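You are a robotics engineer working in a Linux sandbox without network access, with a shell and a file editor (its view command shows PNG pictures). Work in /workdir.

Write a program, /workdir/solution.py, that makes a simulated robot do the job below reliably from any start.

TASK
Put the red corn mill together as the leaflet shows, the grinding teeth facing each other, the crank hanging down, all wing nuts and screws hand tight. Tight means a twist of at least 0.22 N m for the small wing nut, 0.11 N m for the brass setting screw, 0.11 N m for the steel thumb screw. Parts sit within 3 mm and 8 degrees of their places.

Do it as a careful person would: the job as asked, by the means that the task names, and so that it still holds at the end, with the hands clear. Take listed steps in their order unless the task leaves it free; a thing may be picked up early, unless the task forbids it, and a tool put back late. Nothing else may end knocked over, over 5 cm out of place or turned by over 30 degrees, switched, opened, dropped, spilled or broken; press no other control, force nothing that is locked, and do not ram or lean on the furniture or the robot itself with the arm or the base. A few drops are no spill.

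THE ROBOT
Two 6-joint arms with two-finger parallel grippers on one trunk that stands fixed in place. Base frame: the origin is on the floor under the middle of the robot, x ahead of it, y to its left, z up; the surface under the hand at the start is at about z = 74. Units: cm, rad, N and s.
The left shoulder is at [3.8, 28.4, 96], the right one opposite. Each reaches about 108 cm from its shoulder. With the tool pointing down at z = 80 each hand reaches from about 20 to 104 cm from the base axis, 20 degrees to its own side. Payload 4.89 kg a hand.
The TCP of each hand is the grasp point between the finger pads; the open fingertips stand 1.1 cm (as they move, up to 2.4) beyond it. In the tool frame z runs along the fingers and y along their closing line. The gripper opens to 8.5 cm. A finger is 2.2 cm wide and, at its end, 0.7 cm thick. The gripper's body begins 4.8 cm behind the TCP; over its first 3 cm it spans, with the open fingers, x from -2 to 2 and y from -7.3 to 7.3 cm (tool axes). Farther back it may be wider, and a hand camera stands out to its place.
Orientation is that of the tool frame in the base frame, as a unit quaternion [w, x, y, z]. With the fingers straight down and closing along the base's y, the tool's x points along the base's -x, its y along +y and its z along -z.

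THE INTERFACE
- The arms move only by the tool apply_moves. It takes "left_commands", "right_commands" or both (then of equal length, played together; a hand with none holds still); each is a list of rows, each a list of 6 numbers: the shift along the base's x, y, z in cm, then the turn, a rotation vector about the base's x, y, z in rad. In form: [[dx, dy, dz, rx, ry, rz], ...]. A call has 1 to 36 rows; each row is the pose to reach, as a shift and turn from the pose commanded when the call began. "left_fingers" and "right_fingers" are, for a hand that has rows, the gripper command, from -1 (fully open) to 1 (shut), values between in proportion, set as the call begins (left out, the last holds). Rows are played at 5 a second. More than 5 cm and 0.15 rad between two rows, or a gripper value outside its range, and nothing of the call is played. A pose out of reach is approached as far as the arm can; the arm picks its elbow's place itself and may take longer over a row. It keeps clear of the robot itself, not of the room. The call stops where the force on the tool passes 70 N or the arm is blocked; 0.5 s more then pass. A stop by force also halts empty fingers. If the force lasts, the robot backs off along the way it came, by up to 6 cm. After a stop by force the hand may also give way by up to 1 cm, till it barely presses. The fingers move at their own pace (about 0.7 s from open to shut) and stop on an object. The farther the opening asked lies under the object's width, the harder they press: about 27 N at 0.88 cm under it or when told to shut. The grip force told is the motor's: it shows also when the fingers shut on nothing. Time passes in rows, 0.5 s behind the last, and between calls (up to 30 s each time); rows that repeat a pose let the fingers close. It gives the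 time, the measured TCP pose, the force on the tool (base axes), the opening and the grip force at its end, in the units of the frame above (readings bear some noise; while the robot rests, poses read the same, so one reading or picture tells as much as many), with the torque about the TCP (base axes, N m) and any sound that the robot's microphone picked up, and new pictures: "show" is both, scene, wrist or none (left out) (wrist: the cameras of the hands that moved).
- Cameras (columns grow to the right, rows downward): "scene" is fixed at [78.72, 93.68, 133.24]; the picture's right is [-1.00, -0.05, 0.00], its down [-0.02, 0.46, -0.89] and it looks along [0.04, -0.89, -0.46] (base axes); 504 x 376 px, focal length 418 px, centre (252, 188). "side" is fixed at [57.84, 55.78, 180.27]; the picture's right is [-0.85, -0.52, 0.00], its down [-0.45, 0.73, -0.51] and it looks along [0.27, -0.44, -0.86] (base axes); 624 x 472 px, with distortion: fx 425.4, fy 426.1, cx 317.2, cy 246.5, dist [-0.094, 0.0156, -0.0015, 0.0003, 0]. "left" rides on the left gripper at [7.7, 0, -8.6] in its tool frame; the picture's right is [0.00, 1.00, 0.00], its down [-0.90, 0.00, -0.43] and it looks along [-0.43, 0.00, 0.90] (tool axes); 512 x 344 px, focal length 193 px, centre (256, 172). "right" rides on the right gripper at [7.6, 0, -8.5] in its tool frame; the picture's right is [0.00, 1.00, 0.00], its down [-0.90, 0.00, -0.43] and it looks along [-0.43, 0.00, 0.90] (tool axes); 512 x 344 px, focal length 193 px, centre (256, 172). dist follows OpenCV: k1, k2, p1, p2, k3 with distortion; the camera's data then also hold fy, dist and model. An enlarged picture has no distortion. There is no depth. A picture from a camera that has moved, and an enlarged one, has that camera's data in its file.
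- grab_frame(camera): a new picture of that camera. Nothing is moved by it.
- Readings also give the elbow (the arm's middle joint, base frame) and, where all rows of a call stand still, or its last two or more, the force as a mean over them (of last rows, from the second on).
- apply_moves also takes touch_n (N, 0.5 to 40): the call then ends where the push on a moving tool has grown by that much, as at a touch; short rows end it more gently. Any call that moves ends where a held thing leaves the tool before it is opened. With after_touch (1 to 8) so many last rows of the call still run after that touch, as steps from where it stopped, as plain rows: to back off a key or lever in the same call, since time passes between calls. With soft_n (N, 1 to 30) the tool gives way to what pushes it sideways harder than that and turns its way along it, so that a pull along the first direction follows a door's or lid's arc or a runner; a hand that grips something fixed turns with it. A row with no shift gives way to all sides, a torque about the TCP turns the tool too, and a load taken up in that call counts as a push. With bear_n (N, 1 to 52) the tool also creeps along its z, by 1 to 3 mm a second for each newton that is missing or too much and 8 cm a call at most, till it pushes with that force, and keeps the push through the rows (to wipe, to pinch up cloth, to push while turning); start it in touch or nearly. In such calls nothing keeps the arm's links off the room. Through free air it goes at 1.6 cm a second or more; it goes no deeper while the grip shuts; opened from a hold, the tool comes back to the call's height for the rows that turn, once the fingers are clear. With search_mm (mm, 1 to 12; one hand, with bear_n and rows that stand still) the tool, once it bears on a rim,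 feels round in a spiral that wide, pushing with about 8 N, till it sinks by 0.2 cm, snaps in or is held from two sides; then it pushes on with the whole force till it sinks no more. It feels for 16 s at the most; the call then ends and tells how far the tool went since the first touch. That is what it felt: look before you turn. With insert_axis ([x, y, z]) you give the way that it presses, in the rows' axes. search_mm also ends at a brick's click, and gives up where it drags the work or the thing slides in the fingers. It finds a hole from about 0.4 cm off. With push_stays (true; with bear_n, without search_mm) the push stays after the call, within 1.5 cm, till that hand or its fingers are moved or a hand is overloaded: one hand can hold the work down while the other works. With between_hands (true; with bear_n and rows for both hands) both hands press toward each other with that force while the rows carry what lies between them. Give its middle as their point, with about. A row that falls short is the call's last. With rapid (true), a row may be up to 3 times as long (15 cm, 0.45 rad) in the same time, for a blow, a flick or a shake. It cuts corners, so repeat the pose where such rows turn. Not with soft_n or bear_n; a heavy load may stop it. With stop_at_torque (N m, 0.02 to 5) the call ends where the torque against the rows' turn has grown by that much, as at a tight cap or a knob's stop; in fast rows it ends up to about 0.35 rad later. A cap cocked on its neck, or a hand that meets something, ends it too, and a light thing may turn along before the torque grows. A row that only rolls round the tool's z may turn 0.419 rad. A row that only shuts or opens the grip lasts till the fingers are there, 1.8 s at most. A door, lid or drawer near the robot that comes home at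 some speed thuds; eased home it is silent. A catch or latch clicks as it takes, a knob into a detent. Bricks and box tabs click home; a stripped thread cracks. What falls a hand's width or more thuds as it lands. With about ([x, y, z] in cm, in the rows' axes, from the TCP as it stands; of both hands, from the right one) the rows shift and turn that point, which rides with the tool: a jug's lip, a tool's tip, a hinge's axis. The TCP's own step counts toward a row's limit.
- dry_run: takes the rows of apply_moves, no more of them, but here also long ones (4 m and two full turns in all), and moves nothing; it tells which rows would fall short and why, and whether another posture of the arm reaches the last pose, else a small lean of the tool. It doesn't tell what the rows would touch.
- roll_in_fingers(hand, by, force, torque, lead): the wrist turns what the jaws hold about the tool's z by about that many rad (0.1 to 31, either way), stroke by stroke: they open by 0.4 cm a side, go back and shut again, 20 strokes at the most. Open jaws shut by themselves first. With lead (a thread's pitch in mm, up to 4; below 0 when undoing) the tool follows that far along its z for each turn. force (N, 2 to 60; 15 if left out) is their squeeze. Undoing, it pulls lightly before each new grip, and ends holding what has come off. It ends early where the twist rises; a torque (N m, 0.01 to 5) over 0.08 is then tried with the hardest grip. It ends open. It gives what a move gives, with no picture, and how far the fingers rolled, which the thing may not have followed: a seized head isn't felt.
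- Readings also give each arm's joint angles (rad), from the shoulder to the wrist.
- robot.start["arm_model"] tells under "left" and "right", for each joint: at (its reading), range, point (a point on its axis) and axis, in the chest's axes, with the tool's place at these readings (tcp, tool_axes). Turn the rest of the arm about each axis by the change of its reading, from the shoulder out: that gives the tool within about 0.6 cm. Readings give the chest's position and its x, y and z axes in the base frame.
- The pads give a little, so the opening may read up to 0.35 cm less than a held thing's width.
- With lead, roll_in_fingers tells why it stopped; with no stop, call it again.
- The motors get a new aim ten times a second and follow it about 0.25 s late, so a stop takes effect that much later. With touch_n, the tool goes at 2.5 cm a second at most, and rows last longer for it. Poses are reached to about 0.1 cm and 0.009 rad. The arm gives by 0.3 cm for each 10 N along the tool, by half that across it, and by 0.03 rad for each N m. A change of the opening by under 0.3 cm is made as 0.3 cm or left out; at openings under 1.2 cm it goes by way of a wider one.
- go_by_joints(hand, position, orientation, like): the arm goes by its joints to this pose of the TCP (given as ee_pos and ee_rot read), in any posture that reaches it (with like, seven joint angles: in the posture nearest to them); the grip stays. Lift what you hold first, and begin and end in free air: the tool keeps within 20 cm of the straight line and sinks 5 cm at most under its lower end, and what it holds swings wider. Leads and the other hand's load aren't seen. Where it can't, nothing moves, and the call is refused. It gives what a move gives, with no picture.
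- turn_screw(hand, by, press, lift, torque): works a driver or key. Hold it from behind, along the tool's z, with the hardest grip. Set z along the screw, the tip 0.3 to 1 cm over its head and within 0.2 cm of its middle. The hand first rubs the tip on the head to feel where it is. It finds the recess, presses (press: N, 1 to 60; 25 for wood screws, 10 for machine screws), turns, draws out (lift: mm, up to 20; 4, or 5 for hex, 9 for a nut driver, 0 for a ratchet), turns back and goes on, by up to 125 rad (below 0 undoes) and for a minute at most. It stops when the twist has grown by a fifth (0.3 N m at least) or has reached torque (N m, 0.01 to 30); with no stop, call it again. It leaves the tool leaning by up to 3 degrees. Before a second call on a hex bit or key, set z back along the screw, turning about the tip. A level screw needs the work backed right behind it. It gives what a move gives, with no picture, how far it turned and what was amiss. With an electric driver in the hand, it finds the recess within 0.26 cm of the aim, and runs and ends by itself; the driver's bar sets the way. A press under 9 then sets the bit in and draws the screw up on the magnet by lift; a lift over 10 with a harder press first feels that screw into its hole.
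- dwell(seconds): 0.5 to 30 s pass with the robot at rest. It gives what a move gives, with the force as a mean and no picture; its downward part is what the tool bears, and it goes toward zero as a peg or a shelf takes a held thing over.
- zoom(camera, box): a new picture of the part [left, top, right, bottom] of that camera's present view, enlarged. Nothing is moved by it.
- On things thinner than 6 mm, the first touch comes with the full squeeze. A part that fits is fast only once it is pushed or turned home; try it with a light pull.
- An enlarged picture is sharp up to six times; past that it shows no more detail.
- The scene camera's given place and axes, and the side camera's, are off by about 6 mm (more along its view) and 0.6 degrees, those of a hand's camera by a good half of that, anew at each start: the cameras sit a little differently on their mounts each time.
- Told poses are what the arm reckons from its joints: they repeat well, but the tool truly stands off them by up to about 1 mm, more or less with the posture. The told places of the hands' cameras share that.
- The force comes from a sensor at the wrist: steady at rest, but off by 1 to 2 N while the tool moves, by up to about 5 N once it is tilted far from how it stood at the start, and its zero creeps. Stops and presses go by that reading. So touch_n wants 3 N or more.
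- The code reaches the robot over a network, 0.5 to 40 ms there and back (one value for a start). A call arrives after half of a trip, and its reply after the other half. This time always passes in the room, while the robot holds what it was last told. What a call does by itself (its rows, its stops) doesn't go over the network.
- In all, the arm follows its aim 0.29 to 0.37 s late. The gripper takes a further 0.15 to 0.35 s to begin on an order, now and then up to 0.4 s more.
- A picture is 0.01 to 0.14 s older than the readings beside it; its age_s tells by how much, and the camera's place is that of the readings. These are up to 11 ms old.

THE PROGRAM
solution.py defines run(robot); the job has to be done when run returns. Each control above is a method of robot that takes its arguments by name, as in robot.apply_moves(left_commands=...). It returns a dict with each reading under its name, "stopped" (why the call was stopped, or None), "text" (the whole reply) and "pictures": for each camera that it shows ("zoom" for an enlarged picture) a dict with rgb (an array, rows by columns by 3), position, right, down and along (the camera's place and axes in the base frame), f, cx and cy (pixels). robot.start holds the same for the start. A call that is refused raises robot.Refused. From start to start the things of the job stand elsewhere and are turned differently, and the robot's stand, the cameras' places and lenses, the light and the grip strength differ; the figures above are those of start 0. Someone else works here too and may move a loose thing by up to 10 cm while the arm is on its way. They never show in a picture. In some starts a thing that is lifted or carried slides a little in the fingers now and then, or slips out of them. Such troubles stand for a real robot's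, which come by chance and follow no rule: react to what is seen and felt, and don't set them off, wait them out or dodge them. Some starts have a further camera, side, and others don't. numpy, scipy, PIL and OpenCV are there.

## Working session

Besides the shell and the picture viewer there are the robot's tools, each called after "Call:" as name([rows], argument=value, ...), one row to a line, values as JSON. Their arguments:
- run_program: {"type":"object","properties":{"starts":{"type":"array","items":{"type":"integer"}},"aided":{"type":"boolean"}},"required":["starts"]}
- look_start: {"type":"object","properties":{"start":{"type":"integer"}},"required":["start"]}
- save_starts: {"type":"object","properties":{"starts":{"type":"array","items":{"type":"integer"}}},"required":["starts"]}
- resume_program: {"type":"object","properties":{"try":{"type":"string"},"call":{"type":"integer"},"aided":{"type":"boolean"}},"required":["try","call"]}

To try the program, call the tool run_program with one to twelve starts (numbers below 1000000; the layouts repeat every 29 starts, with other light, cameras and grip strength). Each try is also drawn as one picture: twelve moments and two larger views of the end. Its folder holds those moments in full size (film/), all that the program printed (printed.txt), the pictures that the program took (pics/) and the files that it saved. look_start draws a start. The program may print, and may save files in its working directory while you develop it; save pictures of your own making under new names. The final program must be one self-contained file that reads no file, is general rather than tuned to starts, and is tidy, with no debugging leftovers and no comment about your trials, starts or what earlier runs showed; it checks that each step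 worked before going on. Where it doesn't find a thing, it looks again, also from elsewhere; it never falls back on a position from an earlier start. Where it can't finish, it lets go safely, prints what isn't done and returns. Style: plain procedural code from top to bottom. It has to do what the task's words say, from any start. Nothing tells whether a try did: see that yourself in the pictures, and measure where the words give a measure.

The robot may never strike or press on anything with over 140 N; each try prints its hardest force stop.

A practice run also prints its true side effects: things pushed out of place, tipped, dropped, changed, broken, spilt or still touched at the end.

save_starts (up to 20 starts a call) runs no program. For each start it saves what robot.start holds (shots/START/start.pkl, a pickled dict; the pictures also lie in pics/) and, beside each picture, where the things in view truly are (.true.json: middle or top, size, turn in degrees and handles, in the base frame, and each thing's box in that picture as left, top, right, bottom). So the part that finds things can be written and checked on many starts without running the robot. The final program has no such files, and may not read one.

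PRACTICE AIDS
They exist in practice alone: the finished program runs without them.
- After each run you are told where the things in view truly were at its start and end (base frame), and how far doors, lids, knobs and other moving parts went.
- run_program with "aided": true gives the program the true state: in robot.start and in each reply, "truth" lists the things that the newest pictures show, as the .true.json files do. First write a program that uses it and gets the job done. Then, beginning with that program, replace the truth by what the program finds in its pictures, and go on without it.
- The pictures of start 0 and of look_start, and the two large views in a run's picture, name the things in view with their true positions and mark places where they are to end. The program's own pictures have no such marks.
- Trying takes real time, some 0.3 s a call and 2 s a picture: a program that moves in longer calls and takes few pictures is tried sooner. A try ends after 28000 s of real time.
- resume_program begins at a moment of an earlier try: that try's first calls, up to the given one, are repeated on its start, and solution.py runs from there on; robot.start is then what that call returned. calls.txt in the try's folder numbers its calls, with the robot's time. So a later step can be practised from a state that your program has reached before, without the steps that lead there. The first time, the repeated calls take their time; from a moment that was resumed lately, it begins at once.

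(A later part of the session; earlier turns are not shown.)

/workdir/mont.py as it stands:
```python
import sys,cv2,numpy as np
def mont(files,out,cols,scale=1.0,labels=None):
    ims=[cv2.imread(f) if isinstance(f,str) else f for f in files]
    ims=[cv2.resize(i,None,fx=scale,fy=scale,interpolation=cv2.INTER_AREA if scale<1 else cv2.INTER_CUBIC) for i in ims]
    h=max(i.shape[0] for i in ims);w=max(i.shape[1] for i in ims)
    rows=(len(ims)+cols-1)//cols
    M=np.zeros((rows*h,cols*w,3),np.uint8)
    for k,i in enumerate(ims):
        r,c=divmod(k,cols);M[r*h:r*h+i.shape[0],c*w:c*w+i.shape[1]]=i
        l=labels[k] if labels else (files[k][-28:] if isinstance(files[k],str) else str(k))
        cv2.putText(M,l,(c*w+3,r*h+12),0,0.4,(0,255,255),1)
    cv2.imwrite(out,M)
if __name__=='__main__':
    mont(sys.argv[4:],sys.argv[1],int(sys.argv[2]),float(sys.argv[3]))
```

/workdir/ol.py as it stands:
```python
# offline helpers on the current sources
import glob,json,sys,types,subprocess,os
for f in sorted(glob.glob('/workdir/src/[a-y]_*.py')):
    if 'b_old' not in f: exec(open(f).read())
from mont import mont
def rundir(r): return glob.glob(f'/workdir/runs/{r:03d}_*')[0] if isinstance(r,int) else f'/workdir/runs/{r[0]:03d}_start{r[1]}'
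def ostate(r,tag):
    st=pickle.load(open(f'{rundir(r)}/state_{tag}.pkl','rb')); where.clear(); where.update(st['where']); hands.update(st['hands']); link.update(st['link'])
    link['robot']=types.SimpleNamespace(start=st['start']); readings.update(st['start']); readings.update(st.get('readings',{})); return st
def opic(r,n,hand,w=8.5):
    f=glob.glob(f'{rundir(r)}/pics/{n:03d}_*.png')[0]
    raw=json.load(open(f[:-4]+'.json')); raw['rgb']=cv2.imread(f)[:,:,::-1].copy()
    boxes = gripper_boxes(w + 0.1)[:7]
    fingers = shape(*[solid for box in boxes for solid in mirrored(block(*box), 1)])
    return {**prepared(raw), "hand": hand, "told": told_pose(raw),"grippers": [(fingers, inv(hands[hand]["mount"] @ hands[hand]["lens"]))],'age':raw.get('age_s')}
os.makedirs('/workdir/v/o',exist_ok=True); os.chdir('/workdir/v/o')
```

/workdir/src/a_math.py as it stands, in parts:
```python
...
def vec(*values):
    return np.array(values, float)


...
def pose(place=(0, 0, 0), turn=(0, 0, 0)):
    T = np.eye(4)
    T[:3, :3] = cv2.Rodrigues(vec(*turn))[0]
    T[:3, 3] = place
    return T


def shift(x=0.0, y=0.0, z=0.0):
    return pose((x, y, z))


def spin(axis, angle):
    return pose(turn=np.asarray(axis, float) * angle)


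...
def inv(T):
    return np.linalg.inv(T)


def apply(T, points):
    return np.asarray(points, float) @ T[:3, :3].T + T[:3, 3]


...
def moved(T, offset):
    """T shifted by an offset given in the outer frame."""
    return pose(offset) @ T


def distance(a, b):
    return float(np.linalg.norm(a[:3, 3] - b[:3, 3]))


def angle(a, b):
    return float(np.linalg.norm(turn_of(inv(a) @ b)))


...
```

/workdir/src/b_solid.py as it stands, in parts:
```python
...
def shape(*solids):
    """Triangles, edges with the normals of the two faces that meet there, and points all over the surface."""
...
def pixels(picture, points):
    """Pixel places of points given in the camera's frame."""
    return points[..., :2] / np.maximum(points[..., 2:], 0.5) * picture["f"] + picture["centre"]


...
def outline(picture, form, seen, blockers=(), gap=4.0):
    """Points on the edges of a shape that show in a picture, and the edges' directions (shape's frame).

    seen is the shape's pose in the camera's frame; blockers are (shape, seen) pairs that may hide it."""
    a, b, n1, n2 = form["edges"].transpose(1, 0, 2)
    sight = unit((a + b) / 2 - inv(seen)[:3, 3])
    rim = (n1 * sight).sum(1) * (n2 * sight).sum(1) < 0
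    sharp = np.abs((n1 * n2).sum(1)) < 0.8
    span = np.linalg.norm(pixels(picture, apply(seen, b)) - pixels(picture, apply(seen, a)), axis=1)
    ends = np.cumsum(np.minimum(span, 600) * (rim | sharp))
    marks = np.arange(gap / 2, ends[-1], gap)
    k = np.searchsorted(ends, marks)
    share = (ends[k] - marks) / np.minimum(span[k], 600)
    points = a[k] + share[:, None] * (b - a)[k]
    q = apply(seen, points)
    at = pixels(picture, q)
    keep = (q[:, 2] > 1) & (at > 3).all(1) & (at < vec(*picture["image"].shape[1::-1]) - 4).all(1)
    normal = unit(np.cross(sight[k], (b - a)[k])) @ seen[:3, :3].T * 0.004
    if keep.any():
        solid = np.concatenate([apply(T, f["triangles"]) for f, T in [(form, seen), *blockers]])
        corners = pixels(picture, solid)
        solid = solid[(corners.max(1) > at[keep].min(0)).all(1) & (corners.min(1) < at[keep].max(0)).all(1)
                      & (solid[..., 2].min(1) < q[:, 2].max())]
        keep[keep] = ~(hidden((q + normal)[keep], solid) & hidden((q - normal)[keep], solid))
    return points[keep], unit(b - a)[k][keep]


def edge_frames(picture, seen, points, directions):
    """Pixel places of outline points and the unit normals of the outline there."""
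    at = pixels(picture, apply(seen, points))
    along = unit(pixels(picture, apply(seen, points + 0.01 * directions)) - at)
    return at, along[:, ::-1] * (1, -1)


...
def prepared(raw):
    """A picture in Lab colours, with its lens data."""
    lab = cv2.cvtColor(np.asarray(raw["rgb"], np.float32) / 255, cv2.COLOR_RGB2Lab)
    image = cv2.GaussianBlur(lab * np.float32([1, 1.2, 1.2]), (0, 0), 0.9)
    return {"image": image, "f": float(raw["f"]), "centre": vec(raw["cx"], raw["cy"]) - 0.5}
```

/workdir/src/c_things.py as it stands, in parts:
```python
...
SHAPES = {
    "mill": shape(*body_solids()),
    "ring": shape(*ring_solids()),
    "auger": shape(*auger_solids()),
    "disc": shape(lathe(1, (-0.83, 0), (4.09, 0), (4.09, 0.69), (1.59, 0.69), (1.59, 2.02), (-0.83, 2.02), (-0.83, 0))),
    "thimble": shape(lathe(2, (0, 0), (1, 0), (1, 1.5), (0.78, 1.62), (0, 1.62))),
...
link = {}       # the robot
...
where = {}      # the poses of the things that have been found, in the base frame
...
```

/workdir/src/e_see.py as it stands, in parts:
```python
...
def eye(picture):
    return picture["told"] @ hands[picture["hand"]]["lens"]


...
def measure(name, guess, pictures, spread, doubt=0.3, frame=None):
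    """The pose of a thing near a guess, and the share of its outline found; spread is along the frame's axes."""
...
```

Call:
run_program(starts=[4,5,6,7], aided=true)

```text
start 4: the program ran to its end; ended at 60 s after 48 calls; force stops 0; side effects: none; picture: runs/021_start4/film.png
truly, at the start (base frame, cm): notched grinding ring middle [80.5, 34.9, 79.0], turned 90.0 degrees; feed auger middle [70.2, 27.4, 77.8], turned 0.0 degrees; hubbed grinding disc middle [80.5, 28.6, 79.1], turned 90.0 degrees; brass thrust thimble middle [74.7, -12.5, 75.8], turned -77.0 degrees; bridge yoke middle [82.2, 22.4, 76.1], turned 87.0 degrees; brass shaft collar middle [70.6, -2.9, 75.4], turned -102.0 degrees; mill crank middle [70.5, -30.6, 75.4], turned -82.0 degrees; arched plate guard middle [70.5, 5.0, 77.6], turned -90.0 degrees; funnel hopper middle [70.1, -47.6, 79.4], turned -110.0 degrees; wooden hopper cover middle [96.9, -36.6, 76.0], turned -64.0 degrees; small wing nut middle [87.9, 28.9, 75.9], turned -112.0 degrees; small wing nut middle [89.0, 34.5, 75.9], turned -114.0 degrees; brass setting screw middle [91.5, 24.2, 77.2], turned -90.0 degrees; steel thumb screw middle [70.5, -14.5, 77.2], turned -90.0 degrees
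truly, at the end (base frame, cm): notched grinding ring middle [80.5, 34.9, 79.0], turned 90.0 degrees; feed auger middle [70.2, 27.4, 77.8], turned 0.0 degrees; hubbed grinding disc middle [80.5, 28.6, 79.1], turned 90.0 degrees; brass thrust thimble middle [74.7, -12.5, 75.8], turned -77.0 degrees; bridge yoke middle [82.2, 22.4, 76.1], turned 87.0 degrees; brass shaft collar middle [70.6, -2.9, 75.4], turned -102.0 degrees; mill crank middle [70.5, -30.6, 75.4], turned -82.0 degrees; arched plate guard middle [70.5, 5.0, 77.6], turned -90.0 degrees; funnel hopper middle [70.1, -47.6, 79.4], turned -110.0 degrees; wooden hopper cover middle [96.9, -36.6, 76.0], turned -64.0 degrees; small wing nut middle [87.9, 28.9, 75.9], turned -112.0 degrees; small wing nut middle [89.0, 34.5, 75.9], turned -114.0 degrees; brass setting screw middle [91.5, 24.2, 77.2], turned -90.0 degrees; steel thumb screw middle [70.5, -14.5, 77.2], turned -90.0 degrees
  #28 fit mill at [85.27  0.41 90.86] moved [-0.23  0.11  0.36] 0.009 found [0.81] [0]
[0.81 0.81 0.4  0.77 0.81 0.87 0.87 0.88]
== saved cal at call 48 t=60.2 cpu=8

start 5: the program ran to its end; ended at 61 s after 48 calls; force stops 0; side effects: none; picture: runs/021_start5/film.png
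truly, at the start (base frame, cm): notched grinding ring middle [80.5, 34.9, 79.0], turned 90.0 degrees; feed auger middle [70.2, 27.4, 77.8], turned 0.0 degrees; hubbed grinding disc middle [80.5, 28.6, 79.1], turned 90.0 degrees; brass thrust thimble middle [79.1, -5.4, 75.8], turned -79.0 degrees; bridge yoke middle [81.1, 22.2, 76.1], turned 82.0 degrees; brass shaft collar middle [73.1, -5.5, 75.4], turned -72.0 degrees; mill crank middle [73.0, -26.8, 75.4], turned -100.0 degrees; arched plate guard middle [70.5, 5.0, 77.6], turned -90.0 degrees; funnel hopper middle [74.2, -47.3, 79.4], turned -82.0 degrees; wooden hopper cover middle [104.4, -27.2, 76.0], turned -113.0 degrees; small wing nut middle [87.8, 35.9, 75.9], turned -100.0 degrees; small wing nut middle [87.3, 27.9, 75.9], turned -94.0 degrees; brass setting screw middle [91.5, 24.2, 77.2], turned -90.0 degrees; steel thumb screw middle [70.5, -14.5, 77.2], turned -90.0 degrees
truly, at the end (base frame, cm): notched grinding ring middle [80.5, 34.9, 79.0], turned 90.0 degrees; feed auger middle [70.2, 27.4, 77.8], turned 0.0 degrees; hubbed grinding disc middle [80.5, 28.6, 79.1], turned 90.0 degrees; brass thrust thimble middle [79.1, -5.4, 75.8], turned -79.0 degrees; bridge yoke middle [81.1, 22.2, 76.1], turned 82.0 degrees; brass shaft collar middle [73.1, -5.5, 75.4], turned -72.0 degrees; mill crank middle [73.0, -26.8, 75.4], turned -100.0 degrees; arched plate guard middle [70.5, 5.0, 77.6], turned -90.0 degrees; funnel hopper middle [74.2, -47.3, 79.4], turned -82.0 degrees; wooden hopper cover middle [104.4, -27.2, 76.0], turned -113.0 degrees; small wing nut middle [87.8, 35.9, 75.9], turned -100.0 degrees; small wing nut middle [87.3, 27.9, 75.9], turned -94.0 degrees; brass setting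 screw middle [91.5, 24.2, 77.2], turned -90.0 degrees; steel thumb screw middle [70.5, -14.5, 77.2], turned -90.0 degrees
  #28 fit mill at [86.29  0.45 89.95] moved [ 0.79  0.15 -0.55] 0.008 found [0.76] [0]
[0.76 0.81 0.23 0.75 0.36 0.31 0.54 0.1 ]
== saved cal at call 48 t=61.3 cpu=7

start 6: the program ran to its end; ended at 61 s after 48 calls; force stops 0; side effects: none; picture: runs/021_start6/film.png
truly, at the start (base frame, cm): notched grinding ring middle [80.5, 34.9, 79.0], turned 90.0 degrees; feed auger middle [70.2, 27.4, 77.8], turned 0.0 degrees; hubbed grinding disc middle [80.5, 28.6, 79.1], turned 90.0 degrees; brass thrust thimble middle [82.7, 2.1, 75.8], turned -117.0 degrees; bridge yoke middle [81.7, 22.9, 76.1], turned 111.0 degrees; brass shaft collar middle [70.6, -0.3, 75.4], turned -92.0 degrees; mill crank middle [74.3, -28.3, 75.4], turned -87.0 degrees; arched plate guard middle [70.5, 5.0, 77.6], turned -90.0 degrees; funnel hopper middle [71.3, -46.8, 79.4], turned -90.0 degrees; wooden hopper cover middle [101.2, -36.8, 76.0], turned -68.0 degrees; small wing nut middle [87.6, 31.7, 75.9], turned -91.0 degrees; small wing nut middle [91.5, 30.2, 75.9], turned -90.0 degrees; brass setting screw middle [91.5, 24.2, 77.2], turned -90.0 degrees; steel thumb screw middle [70.5, -14.5, 77.2], turned -90.0 degrees
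truly, at the end (base frame, cm): notched grinding ring middle [80.5, 34.9, 79.0], turned 90.0 degrees; feed auger middle [70.2, 27.4, 77.8], turned 0.0 degrees; hubbed grinding disc middle [80.5, 28.6, 79.1], turned 90.0 degrees; brass thrust thimble middle [82.7, 2.1, 75.8], turned -117.0 degrees; bridge yoke middle [81.7, 22.9, 76.1], turned 111.0 degrees; brass shaft collar middle [70.6, -0.3, 75.4], turned -92.0 degrees; mill crank middle [74.3, -28.3, 75.4], turned -87.0 degrees; arched plate guard middle [70.5, 5.0, 77.6], turned -90.0 degrees; funnel hopper middle [71.3, -46.8, 79.4], turned -90.0 degrees; wooden hopper cover middle [101.2, -36.8, 76.0], turned -68.0 degrees; small wing nut middle [87.6, 31.7, 75.9], turned -91.0 degrees; small wing nut middle [91.5, 30.2, 75.9], turned -90.0 degrees; brass setting screw middle [91.5, 24.2, 77.2], turned -90.0 degrees; steel thumb screw middle [70.5, -14.5, 77.2], turned -90.0 degrees
  #28 fit mill  moved [-0.15  0.05 -0.08] 0.006 found [0.84] [0]
[0.85 0.84 0.8  0.83 0.83 0.85 0.83 0.82]
== saved cal at call 48 t=60.6 cpu=8

start 7: the program ran to its end; ended at 61 s after 48 calls; force stops 0; side effects: none; picture: runs/021_start7/film.png
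truly, at the start (base frame, cm): notched grinding ring middle [80.5, 34.9, 79.0], turned 90.0 degrees; feed auger middle [70.2, 27.4, 77.8], turned 0.0 degrees; hubbed grinding disc middle [80.5, 28.6, 79.1], turned 90.0 degrees; brass thrust thimble middle [77.0, -3.2, 75.8], turned -93.0 degrees; bridge yoke middle [80.9, 24.4, 76.1], turned 89.0 degrees; brass shaft collar middle [74.6, -12.4, 75.4], turned -107.0 degrees; mill crank middle [72.4, -27.0, 75.4], turned -100.0 degrees; arched plate guard middle [70.5, 5.0, 77.6], turned -90.0 degrees; funnel hopper middle [73.9, -48.5, 79.4], turned -65.0 degrees; wooden hopper cover middle [91.2, -28.8, 76.0], turned -96.0 degrees; small wing nut middle [89.6, 36.0, 75.9], turned -97.0 degrees; small wing nut middle [87.5, 30.7, 75.9], turned -74.0 degrees; brass setting screw middle [91.5, 24.2, 77.2], turned -90.0 degrees; steel thumb screw middle [70.5, -14.5, 77.2], turned -90.0 degrees
truly, at the end (base frame, cm): notched grinding ring middle [80.5, 34.9, 79.0], turned 90.0 degrees; feed auger middle [70.2, 27.4, 77.8], turned 0.0 degrees; hubbed grinding disc middle [80.5, 28.6, 79.1], turned 90.0 degrees; brass thrust thimble middle [77.0, -3.2, 75.8], turned -93.0 degrees; bridge yoke middle [80.9, 24.4, 76.1], turned 89.0 degrees; brass shaft collar middle [74.6, -12.4, 75.4], turned -107.0 degrees; mill crank middle [72.4, -27.0, 75.4], turned -100.0 degrees; arched plate guard middle [70.5, 5.0, 77.6], turned -90.0 degrees; funnel hopper middle [73.9, -48.5, 79.4], turned -65.0 degrees; wooden hopper cover middle [91.2, -28.8, 76.0], turned -96.0 degrees; small wing nut middle [89.6, 36.0, 75.9], turned -97.0 degrees; small wing nut middle [87.5, 30.7, 75.9], turned -74.0 degrees; brass setting screw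 middle [91.5, 24.2, 77.2], turned -90.0 degrees; steel thumb screw middle [70.5, -14.5, 77.2], turned -90.0 degrees
  #28 fit mill at [85.65  0.65 90.25] moved [ 0.15  0.35 -0.25] 0.005 found [0.79] [0]
[0.8  0.82 0.79 0.81 0.84 0.85 0.85 0.89]
== saved cal at call 48 t=60.8 cpu=8
```

```bash
cd /workdir && python3 -c "
import cv2
a=cv2.imread('runs/021_start5/pano_left.png'); b=cv2.imread('runs/021_start4/pano_right.png'); print(a.shape,b.shape)
import numpy as np
cv2.imwrite('v/m.png', cv2.resize(np.vstack([a,b]),None,fx=.7,fy=.7,interpolation=cv2.INTER_AREA))
"
```

```text
(1032, 2048, 3) (1032, 2048, 3)
```

View /workdir/v/m.png

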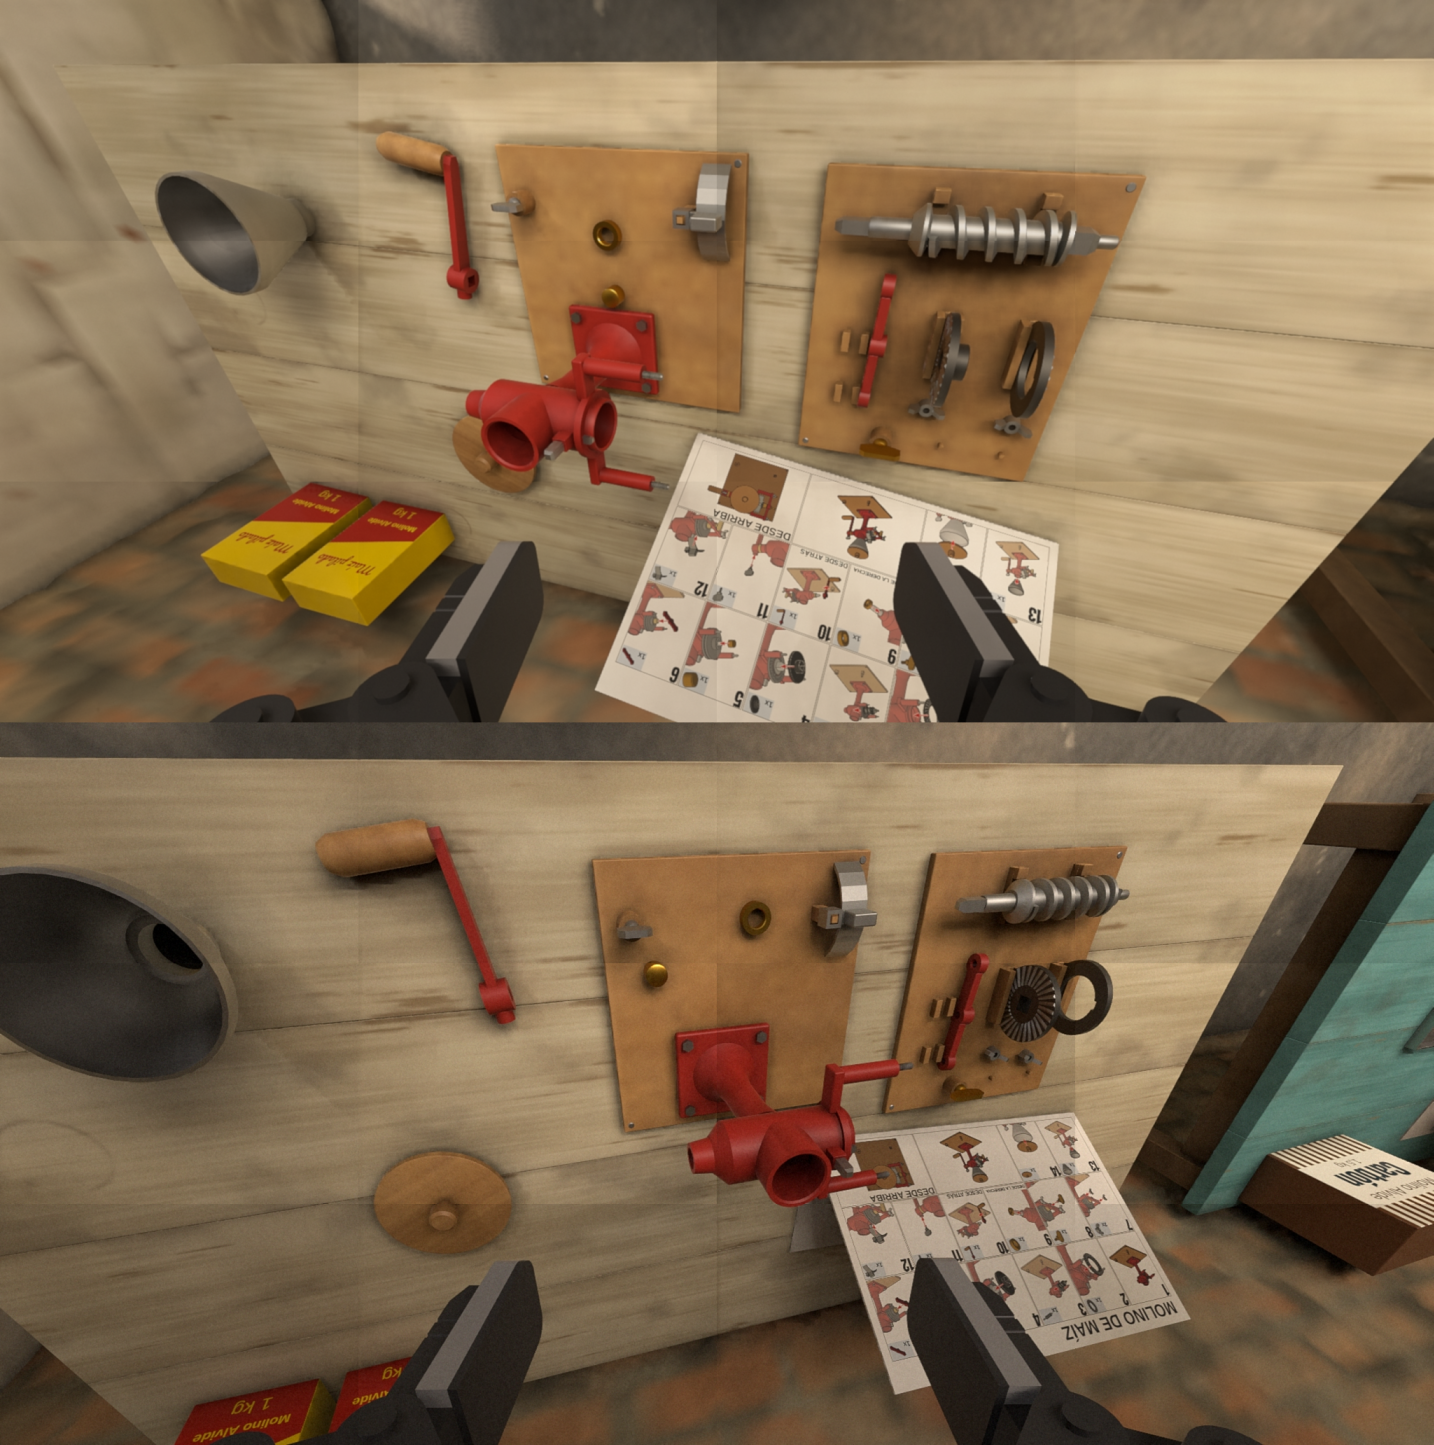

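```bash
cd /workdir && cat > src/f_find.py <<'EOF'
# ---------------------------------------------------------------- finding things

def edge_maps(picture, slack):
    """For eight directions, how much likelier than round about an edge lies within slack pixels; and the maps' scale."""
    scale = 2 ** -max(0, np.round(2 * np.log2(slack / 2)) / 2)
    if scale not in picture["maps"]:
        image = cv2.resize(picture["image"], None, fx=scale, fy=scale, interpolation=cv2.INTER_AREA)
        gx, gy = cv2.Sobel(image, -1, 1, 0) / 4, cv2.Sobel(image, -1, 0, 1) / 4
        xx, xy, yy = (gx * gx).sum(2), (gx * gy).sum(2), (gy * gy).sum(2)
        strength, direction = (xx + yy) / (xx + yy + 30), np.arctan2(2 * xy, xx - yy) / 2
        disc = cv2.getStructuringElement(cv2.MORPH_ELLIPSE, (3, 3))
        maps = [cv2.dilate(strength * np.cos(direction - np.float32(k * np.pi / 8)) ** 12, disc) for k in range(8)]
        picture["maps"][scale] = np.pad([m - 0.7 * cv2.blur(m, (21, 21)) for m in maps], ((0, 0), (1, 1), (1, 1)))
    return picture["maps"][scale], scale


def match(picture, name, T, offsets, step):
    """How well a thing's outline lies on a picture's edges when its pose is shifted by each of some offsets."""
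    view, form = inv(eye(picture)), SHAPES[name]
    seen = view @ moved(T, offsets.mean(0))
    per_cm = picture["f"] / max(seen[2, 3], 3)
    unbounded = {**picture, "size": None}
    points, directions = outline(unbounded, form, seen, gap=step * per_cm)
    if len(points) < 8:
        return np.zeros(len(offsets))
    some = np.linspace(0, len(points) - 1, min(len(points), 70)).astype(int)
    normal = edge_frames(picture, seen, points[some], directions[some])[1]
    bins = np.round(np.arctan2(normal[:, 1], normal[:, 0]) * 8 / np.pi).astype(int) % 8
    maps, scale = edge_maps(picture, 0.7 * step * per_cm)
    x, y, z = (apply(view @ T, points[some]).T[:, None].astype(np.float32)
               + (view[:3, :3] @ offsets.T)[:, :, None].astype(np.float32))
    z = np.float32(picture["f"] * scale) / np.maximum(z, 1)
    middle = np.float32((picture["centre"] + 0.5) * scale + 1)
    column = np.clip(x * z + middle[0], 0, maps.shape[2] - 1).astype(np.int32)
    row = np.clip(y * z + middle[1], 0, maps.shape[1] - 1).astype(np.int32)
    return maps.ravel()[(bins * maps.shape[1] + row) * maps.shape[2] + column].mean(1)


def grid(low, high, step):
    return np.stack(np.meshgrid(*[np.arange(a, b + 1e-6, step) for a, b in zip(low, high)]), -1).reshape(-1, len(low))


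def candidates(name, rests, pictures, low, high):
    """The likeliest poses of a thing that rests in one of some ways in a rectangle of the table, best first."""
    points = SHAPES[name]["points"]
    step = np.clip(np.linalg.norm(points - points.mean(0), axis=1).max() / 11, 0.25, 0.9)
    count = np.ceil((high - low) / 26)
    cell = (high - low) / count
    offsets = np.pad(grid((0, 0), cell, step), ((0, 0), (0, 1)))
    options = []
    for corner in low + grid((0, 0), count - 1, 1) * cell:
        for rest in rests:
            T = moved(rest, (*corner, link["table"]))
            scores = np.mean([match(picture, name, T, offsets, step) for picture in pictures], 0)
            for _ in range(3):
                best = scores.argmax()
                options.append((scores[best], moved(T, offsets[best])))
                scores[np.abs(offsets - offsets[best]).max(1) < 2] = -1
    return sorted(options, key=lambda option: -option[0]), step
EOF
python3 - <<'EOF'
s=open('/workdir/src/b_solid.py').read()
s=s.replace('''    keep = (q[:, 2] > 1) & (at > 3).all(1) & (at < vec(*picture["image"].shape[1::-1]) - 4).all(1)
''','''    keep = q[:, 2] > 1
    if picture["size"] is not None:
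        keep &= (at > 3).all(1) & (at < picture["size"] - 4).all(1)
''')
s=s.replace('''    return {"image": image, "f": float(raw["f"]), "centre": vec(raw["cx"], raw["cy"]) - 0.5}''','''    return {"image": image, "size": vec(*image.shape[1::-1]), "f": float(raw["f"]),
            "centre": vec(raw["cx"], raw["cy"]) - 0.5, "maps": {}}''')
open('/workdir/src/b_solid.py','w').write(s)
EOF
cat >> ol.py <<'EOF'
def opanos(r):
    st=ostate(r,'cal'); pics=[]
    for p in link['pics']:
        pics.append({**p, **prepared({'rgb':p['rgb'],'f':p['f'],'cx':p['centre'][0]+.5,'cy':p['centre'][1]+.5})})
    return pics
EOF
cat > t3.py <<'EOF'
exec(open('/workdir/ol.py').read())
def yaws(rest, name, count, span=2*np.pi):
    c=apply(rest,SHAPES[name]['points']).mean(0)*(1,1,0)
    return [spin(Z,span*k/count)@moved(rest,-c) for k in range(count)]
REST={'mill':([shift(z=16.5)],36,2*np.pi),'ring':([shift(z=5.05)],36,2*np.pi),'auger':([shift(z=3.8)],36,2*np.pi),'disc':([shift(z=5.1)],36,2*np.pi),
'thimble':([shift(),shift(z=1)],1,1),'yoke':([shift(z=1.1),shift(z=2.1)],36,2*np.pi),'first wing nut':([shift(),shift(z=1)],12,np.pi),'setting screw':([shift(z=1.2)],12,np.pi),
'collar':([shift(),shift(z=1)],1,1),'crank':([shift(z=1.4)@spin(Y,np.pi/2)],36,2*np.pi),'thumb screw':([shift(z=1.2)],12,np.pi),'guard':([shift(z=3.05)],36,2*np.pi),'hopper':([shift()],1,1),'cover':([shift()],1,1)}
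for st in map(int,sys.argv[1:]):
    pics=opanos((21,st)); print('start',st, where['mill'][:3,3])
    for name,(rests,n,span) in REST.items():
        t=time.time()
        opts,step=candidates(name,[r for rest in rests for r in yaws(rest,name,n,span)],pics,vec(60,-58),vec(110,48))
        out=[];kept=[]
        for s,T in opts:
            if all(distance(T,U)>2 for U in kept):
                kept.append(T); d=min(distance(T,where[k]) for k in where if SHAPES[k] is SHAPES[name])
                out.append(f"{s:.2f}{'*%.1f'%d if d<1.5 else '@%.0f,%.0f'%(T[0,3],T[1,3])}")
            if len(kept)>4: break
        print(f"{name:15s} {time.time()-t:.1f}s step {step:.2f}", ' '.join(out))
EOF
python3 t3.py 4 6
```

```text
start 4 [85.526  0.419 90.522]
mill            6.3s step 0.90 0.46*0.4 0.28@85,-12 0.27@83,0 0.26@80,-9 0.25@76,22
ring            5.7s step 0.38 0.45*0.3 0.31@81,29 0.26@85,-17 0.26@99,11 0.26@79,-18
auger           5.9s step 0.90 0.34*0.4 0.27@70,24 0.26@100,28 0.25@109,26 0.25@70,27
disc            3.3s step 0.38 0.38*0.2 0.37@81,35 0.26@84,-17 0.24@79,-17 0.24@71,-17
thimble         2.9s step 0.25 0.48*0.2 0.34@82,-10 0.33@82,-2 0.32@70,-3 0.27@77,23
yoke            4.6s step 0.61 0.40@70,-27 0.39*1.1 0.37@81,15 0.36@84,15 0.35@73,15
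first wing nut  4.3s step 0.25 0.32*0.3 0.26*0.4 0.23@82,-10 0.23@108,18 0.22@82,-2
setting screw   2.2s step 0.25 0.23*0.4 0.23@102,44 0.22@70,-14 0.22@70,21 0.21@102,37
collar          0.4s step 0.25 0.46*0.3 0.32@82,-10 0.32@82,-2 0.21@108,17 0.20@77,23
crank           1.5s step 0.87 0.49*0.6 0.36@72,-17 0.33@77,-17 0.32@76,15 0.32@65,-28
thumb screw     2.1s step 0.25 0.36*0.2 0.29@102,37 0.25@102,27 0.23@107,16 0.22@71,22
guard           2.2s step 0.47 0.41*0.2 0.37@71,9 0.25@105,16 0.25@69,32 0.23@63,-16
hopper          0.1s step 0.69 0.38*0.7 0.21@97,15 0.20@109,15 0.19@82,22 0.19@105,11
cover           0.1s step 0.60 0.51*0.4 0.22@98,5 0.22@103,16 0.20@104,32 0.19@76,22
start 6 [85.538  0.305 90.478]
mill            8.2s step 0.90 0.48*0.4 0.30@86,-13 0.26@92,-6 0.24@79,-6 0.22@88,-1
ring            5.4s step 0.38 0.45*0.6 0.34@80,28 0.30@79,-18 0.28@85,-17 0.28@76,-17
auger           5.6s step 0.90 0.32*0.4 0.27@70,24 0.22@103,29 0.21@109,11 0.21@108,26
disc            3.4s step 0.38 0.37*0.2 0.37@81,35 0.26@79,-17 0.23@76,-17 0.23@59,-23
thimble         3.0s step 0.25 0.50*0.1 0.34@71,-0 0.33@82,-10 0.33@82,-2 0.25@82,23
yoke            4.6s step 0.61 0.47*0.2 0.36@82,15 0.36@74,-25 0.35@66,1 0.35@73,15
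first wing nut  4.5s step 0.25 0.34*0.1 0.25*0.2 0.24@82,-2 0.23@82,-10 0.19@77,21
setting screw   2.4s step 0.25 0.27*0.1 0.26@70,-14 0.23@70,21 0.20@65,4 0.20@65,-12
collar          0.4s step 0.25 0.46*0.1 0.32@82,-10 0.31@82,-2 0.21@76,21 0.18@80,-25
crank           1.6s step 0.87 0.47*0.9 0.33@66,36 0.33@78,-25 0.32@68,-26 0.31@81,2
thumb screw     2.2s step 0.25 0.40*0.1 0.23@70,22 0.22@110,28 0.19@70,25 0.19@84,29
guard           2.1s step 0.47 0.42*0.3 0.40@71,8 0.26@70,32 0.24@111,26 0.23@71,6
hopper          0.1s step 0.69 0.47*0.3 0.25@94,-26 0.23@92,-0 0.21@104,20 0.19@83,-3
cover           0.1s step 0.60 0.50*0.1 0.20@98,4 0.19@84,30 0.19@70,-31 0.18@79,-23
```

```bash
cd /workdir && cat > t4.py <<'EOF'
exec(open('/workdir/t3.py').read().split('for st in map')[0])
note=lambda *a:None
def colour(p,name,T):
    at=np.clip(pixels(p,apply(inv(eye(p))@T,SHAPES[name]['points'])),0,p['size']-1).astype(int)
    return np.median(p['image'][at[:,1],at[:,0]],0)/(1,1.2,1.2)
for st in map(int,sys.argv[1:]):
    pics=opanos((21,st)); truth=dict(where); where.clear(); where['mill']=truth['mill']
    print('start',st,[np.median(p['image'].reshape(-1,3),0).round() for p in pics])
    for name in ('hopper','cover','crank','auger','ring','disc','guard','yoke','collar','thimble','thumb screw','setting screw','first wing nut'):
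        rests,n,span=REST[name]
        opts,step=candidates(name,[r for rest in rests for r in yaws(rest,name,n,span)],pics,vec(60,-58),vec(110,48))
        out=[];kept=[]; t=time.time(); best=None
        for s,T in opts:
            if all(distance(T,U)>2 or (n>1 and angle(T,U)>1) for U in kept):
                kept.append(T)
                T,found=measure(name,T,pics,(step,step,0.15,0.02,0.02,0.1),step,pose(apply(T,SHAPES[name]['points']).mean(0)))
                d=min(distance(T,truth[k]) for k in truth if SHAPES[k] is SHAPES[name])
                c=np.mean([colour(p,name,T) for p in pics],0)
                out.append(f"{s:.2f}{'*%.1f'%d if d<1.5 else '@%.0f,%.0f'%(T[0,3],T[1,3])} {found[0]:.2f} {found[1]:.2f} L{c[0]:.0f} C{np.hypot(c[1],c[2]):.0f} h{np.degrees(np.arctan2(c[2],c[1])):.0f} |")
                if best is None or np.mean(found)>best[0]: best=(np.mean(found),T)
            if len(kept)>3: break
        where[name]=best[1]
        print(f"{name[:9]:9s} {time.time()-t:.0f}s", ' '.join(out))
EOF
python3 t4.py 4 6 7
```

```text
start 4 [array([40.,  3., 20.], dtype=float32), array([42.,  4., 20.], dtype=float32)]
hopper    1s 0.38*0.4 0.40 0.32 L26 C9 h81 | 0.21@97,14 0.33 0.29 L46 C14 h79 | 0.20@109,15 0.29 0.31 L57 C12 h77 | 0.19@82,22 0.20 0.24 L25 C22 h66 |
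cover     0s 0.51*0.3 0.88 0.91 L34 C27 h68 | 0.22@98,5 0.20 0.73 L35 C25 h48 | 0.22@103,16 0.33 0.49 L41 C14 h70 | 0.20@104,31 0.28 0.44 L55 C12 h78 |
crank     1s 0.49*0.3 0.89 0.78 L28 C32 h49 | 0.36@72,-16 0.14 0.37 L43 C30 h66 | 0.33@77,-16 0.20 0.30 L44 C32 h67 | 0.32@76,15 0.32 0.33 L35 C21 h71 |
auger     2s 0.34*0.3 0.83 0.89 L30 C9 h78 | 0.27@70,24 0.48 0.58 L31 C9 h78 | 0.26@100,28 0.30 0.26 L56 C12 h77 | 0.25@109,26 0.31 0.32 L53 C12 h76 |
ring      0s 0.45*0.3 0.76 0.72 L14 C9 h68 | 0.43*1.0 0.78 0.69 L13 C9 h68 | 0.31@81,29 0.64 0.64 L16 C10 h65 | 0.28@81,28 0.66 0.51 L17 C10 h65 |
disc      0s 0.38*0.3 0.76 0.69 L15 C9 h64 | 0.37@81,35 0.57 0.64 L19 C10 h70 | 0.32@81,35 0.27 0.60 L18 C11 h69 | 0.26*1.0 0.64 0.49 L15 C10 h63 |
guard     0s 0.41*0.3 0.85 0.76 L35 C10 h76 | 0.37@71,9 0.45 0.43 L36 C12 h73 | 0.25@105,16 0.46 0.47 L51 C12 h77 | 0.25@69,32 0.24 0.33 L40 C25 h67 |
yoke      1s 0.40@70,-27 0.42 0.64 L26 C39 h38 | 0.40@70,-27 0.45 0.47 L26 C40 h37 | 0.39*1.3 0.36 0.41 L18 C27 h41 | 0.39*0.3 0.40 0.37 L18 C23 h49 |
collar    0s 0.46*0.3 0.94 0.78 L21 C26 h72 | 0.32@82,-10 0.22 0.21 L26 C45 h37 | 0.32@82,-2 0.26 0.20 L24 C42 h37 | 0.21@108,17 0.59 0.59 L52 C12 h78 |
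thimble   0s 0.48*0.2 0.51 0.88 L24 C29 h71 | 0.34@82,-10 0.00 0.00 L24 C40 h38 | 0.33@82,-2 0.43 0.00 L23 C39 h37 | 0.32@70,-3 0.48 0.50 L20 C25 h73 |
thumb scr 0s 0.36*0.2 0.38 0.90 L35 C12 h74 | 0.29@102,37 0.35 0.42 L39 C19 h66 | 0.25@102,27 0.56 0.35 L49 C14 h60 | 0.23@107,16 0.75 0.54 L44 C12 h76 |
setting s 0s 0.23*0.3 0.78 0.74 L20 C29 h67 | 0.23@102,44 0.41 0.56 L53 C14 h70 | 0.22@70,-14 0.23 0.46 L34 C14 h74 | 0.22@70,21 0.39 0.46 L39 C10 h79 |
first win 0s 0.32*0.3 0.88 0.77 L25 C11 h72 | 0.26*0.3 0.61 0.50 L24 C10 h70 | 0.23@82,-10 0.22 0.33 L24 C35 h45 | 0.23@82,-10 0.33 0.23 L26 C44 h37 |
start 6 [array([45.,  3., 23.], dtype=float32), array([42.,  2., 18.], dtype=float32)]
hopper    0s 0.47*0.2 0.72 0.71 L28 C10 h82 | 0.25@94,-26 0.42 0.12 L44 C20 h73 | 0.23@91,-0 0.23 0.16 L34 C28 h51 | 0.21@104,20 0.29 0.24 L52 C14 h81 |
cover     0s 0.50*0.2 0.89 0.85 L36 C27 h68 | 0.20@98,4 0.13 0.76 L36 C25 h50 | 0.19@84,30 0.15 0.37 L23 C18 h65 | 0.19@70,-31 0.26 0.19 L52 C19 h83 |
crank     0s 0.47*0.3 0.91 0.89 L29 C30 h49 | 0.33@66,36 0.24 0.21 L43 C24 h72 | 0.33@77,-25 0.37 0.24 L42 C20 h75 | 0.32@68,-26 0.31 0.29 L40 C21 h70 |
auger     1s 0.32*0.1 0.74 0.64 L33 C9 h80 | 0.27@70,24 0.44 0.56 L34 C9 h80 | 0.22@103,29 0.34 0.20 L53 C12 h79 | 0.21@109,11 0.14 0.12 L46 C14 h81 |
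ring      0s 0.45*0.8 0.79 0.73 L14 C10 h68 | 0.44*0.2 0.80 0.68 L14 C10 h69 | 0.34@81,28 0.70 0.61 L18 C10 h66 | 0.32@81,28 0.79 0.50 L19 C9 h67 |
disc      0s 0.37*0.2 0.81 0.75 L17 C9 h66 | 0.37@80,34 0.70 0.27 L19 C11 h72 | 0.35@81,35 0.62 0.32 L19 C11 h71 | 0.26@79,-17 0.24 0.22 L50 C20 h81 |
guard     0s 0.42*0.3 0.67 0.40 L37 C10 h78 | 0.40@71,8 0.60 0.55 L35 C11 h74 | 0.26@70,32 0.34 0.31 L42 C26 h67 | 0.25*1.3 0.24 0.35 L43 C24 h68 |
yoke      1s 0.47*0.2 0.79 0.86 L20 C33 h38 | 0.42*0.2 0.67 0.82 L19 C32 h38 | 0.36@82,15 0.37 0.36 L41 C22 h74 | 0.36@74,-25 0.57 0.38 L26 C37 h38 |
collar    0s 0.46*0.1 0.97 0.92 L25 C29 h74 | 0.32@82,-10 0.53 0.21 L28 C44 h37 | 0.31@82,-2 0.37 0.36 L27 C41 h38 | 0.21@76,21 0.19 0.34 L32 C26 h61 |
thimble   0s 0.50*0.1 0.97 1.00 L23 C29 h69 | 0.34@71,-0 0.00 0.00 L24 C29 h74 | 0.33@82,-10 0.00 0.00 L26 C40 h37 | 0.33@82,-2 0.00 0.00 L26 C39 h37 |
thumb scr 0s 0.40*0.1 0.79 0.84 L39 C12 h75 | 0.23@70,22 0.35 0.44 L42 C10 h80 | 0.22@110,28 0.54 0.62 L50 C12 h73 | 0.19@70,25 0.21 0.00 L47 C8 h82 |
setting s 0s 0.27*0.1 0.76 0.67 L22 C31 h68 | 0.26@71,-14 0.50 0.54 L39 C15 h74 | 0.23@70,21 0.37 0.37 L41 C10 h80 | 0.20@65,4 0.25 0.34 L48 C29 h68 |
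first win 0s 0.34*0.1 0.92 0.85 L28 C13 h71 | 0.25*0.1 0.89 0.74 L24 C12 h71 | 0.24@82,-2 0.33 0.35 L26 C41 h37 | 0.23@82,-10 0.35 0.29 L28 C43 h37 |
start 7 [array([47.,  3., 23.], dtype=float32), array([43.,  3., 22.], dtype=float32)]
hopper    1s 0.54*0.2 0.61 0.75 L29 C10 h83 | 0.23@82,22 0.22 0.31 L28 C24 h66 | 0.23@91,-1 0.21 0.18 L33 C30 h50 | 0.22@86,-19 0.40 0.12 L45 C20 h81 |
cover     0s 0.49*0.2 0.92 0.88 L38 C30 h69 | 0.21@103,7 0.37 0.31 L35 C21 h49 | 0.20@103,27 0.29 0.38 L71 C13 h80 | 0.20@103,12 0.41 0.48 L41 C16 h64 |
crank     0s 0.53*0.2 0.91 0.91 L29 C31 h50 | 0.35@70,15 0.24 0.32 L38 C24 h70 | 0.35@75,15 0.29 0.36 L36 C23 h69 | 0.32@67,-23 0.22 0.41 L37 C21 h69 |
auger     2s 0.35*0.3 0.83 0.93 L32 C9 h81 | 0.31@70,24 0.51 0.63 L33 C10 h81 | 0.24@112,20 0.35 0.23 L60 C13 h80 | 0.24@110,11 0.33 0.39 L61 C13 h80 |
ring      0s 0.49*0.4 0.79 0.74 L14 C10 h70 | 0.46*1.1 0.81 0.80 L13 C10 h70 | 0.34@71,-23 0.20 0.96 L41 C27 h55 | 0.33@81,29 0.66 0.56 L17 C9 h67 |
disc      0s 0.38*0.3 0.90 0.77 L16 C9 h66 | 0.38@81,35 0.67 0.68 L18 C10 h72 | 0.33@81,35 0.62 0.62 L19 C11 h70 | 0.30*0.9 0.73 0.54 L15 C10 h65 |
guard     0s 0.48*0.2 0.91 0.83 L37 C10 h78 | 0.31@70,9 0.52 0.42 L39 C13 h76 | 0.27@101,5 0.34 0.67 L30 C28 h48 | 0.26@106,36 0.62 0.28 L67 C13 h82 |
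yoke      1s 0.46*0.3 0.95 0.86 L17 C30 h36 | 0.44*0.3 0.89 0.74 L17 C30 h37 | 0.40@73,-24 0.51 0.55 L26 C37 h39 | 0.38@72,-24 0.53 0.45 L26 C36 h40 |
collar    0s 0.44*0.2 0.97 0.84 L21 C26 h71 | 0.31@82,-2 0.34 0.33 L25 C43 h37 | 0.30@82,-10 0.45 0.39 L24 C41 h39 | 0.25@108,12 0.58 0.64 L58 C12 h80 |
thimble   0s 0.47*0.2 0.86 0.92 L25 C31 h70 | 0.37@75,-12 0.00 0.00 L20 C26 h71 | 0.33@82,-2 0.00 0.00 L24 C42 h37 | 0.32@82,-10 0.00 0.00 L23 C40 h37 |
thumb scr 0s 0.37*0.1 0.61 0.92 L36 C13 h77 | 0.27@101,33 0.48 0.40 L42 C22 h68 | 0.24@106,12 0.70 0.61 L49 C13 h79 | 0.22@108,12 0.48 0.67 L45 C14 h74 |
setting s 0s 0.33*0.2 0.77 0.79 L23 C31 h67 | 0.25@70,-14 0.48 0.50 L35 C16 h76 | 0.25@106,39 0.00 0.53 L70 C11 h82 | 0.22@70,21 0.39 0.43 L41 C10 h81 |
first win 0s 0.32*0.3 0.83 0.62 L29 C13 h73 | 0.31*0.3 0.94 0.84 L23 C13 h72 | 0.28@108,13 0.61 0.77 L55 C11 h80 | 0.24@82,-10 0.40 0.29 L24 C41 h38 |
```

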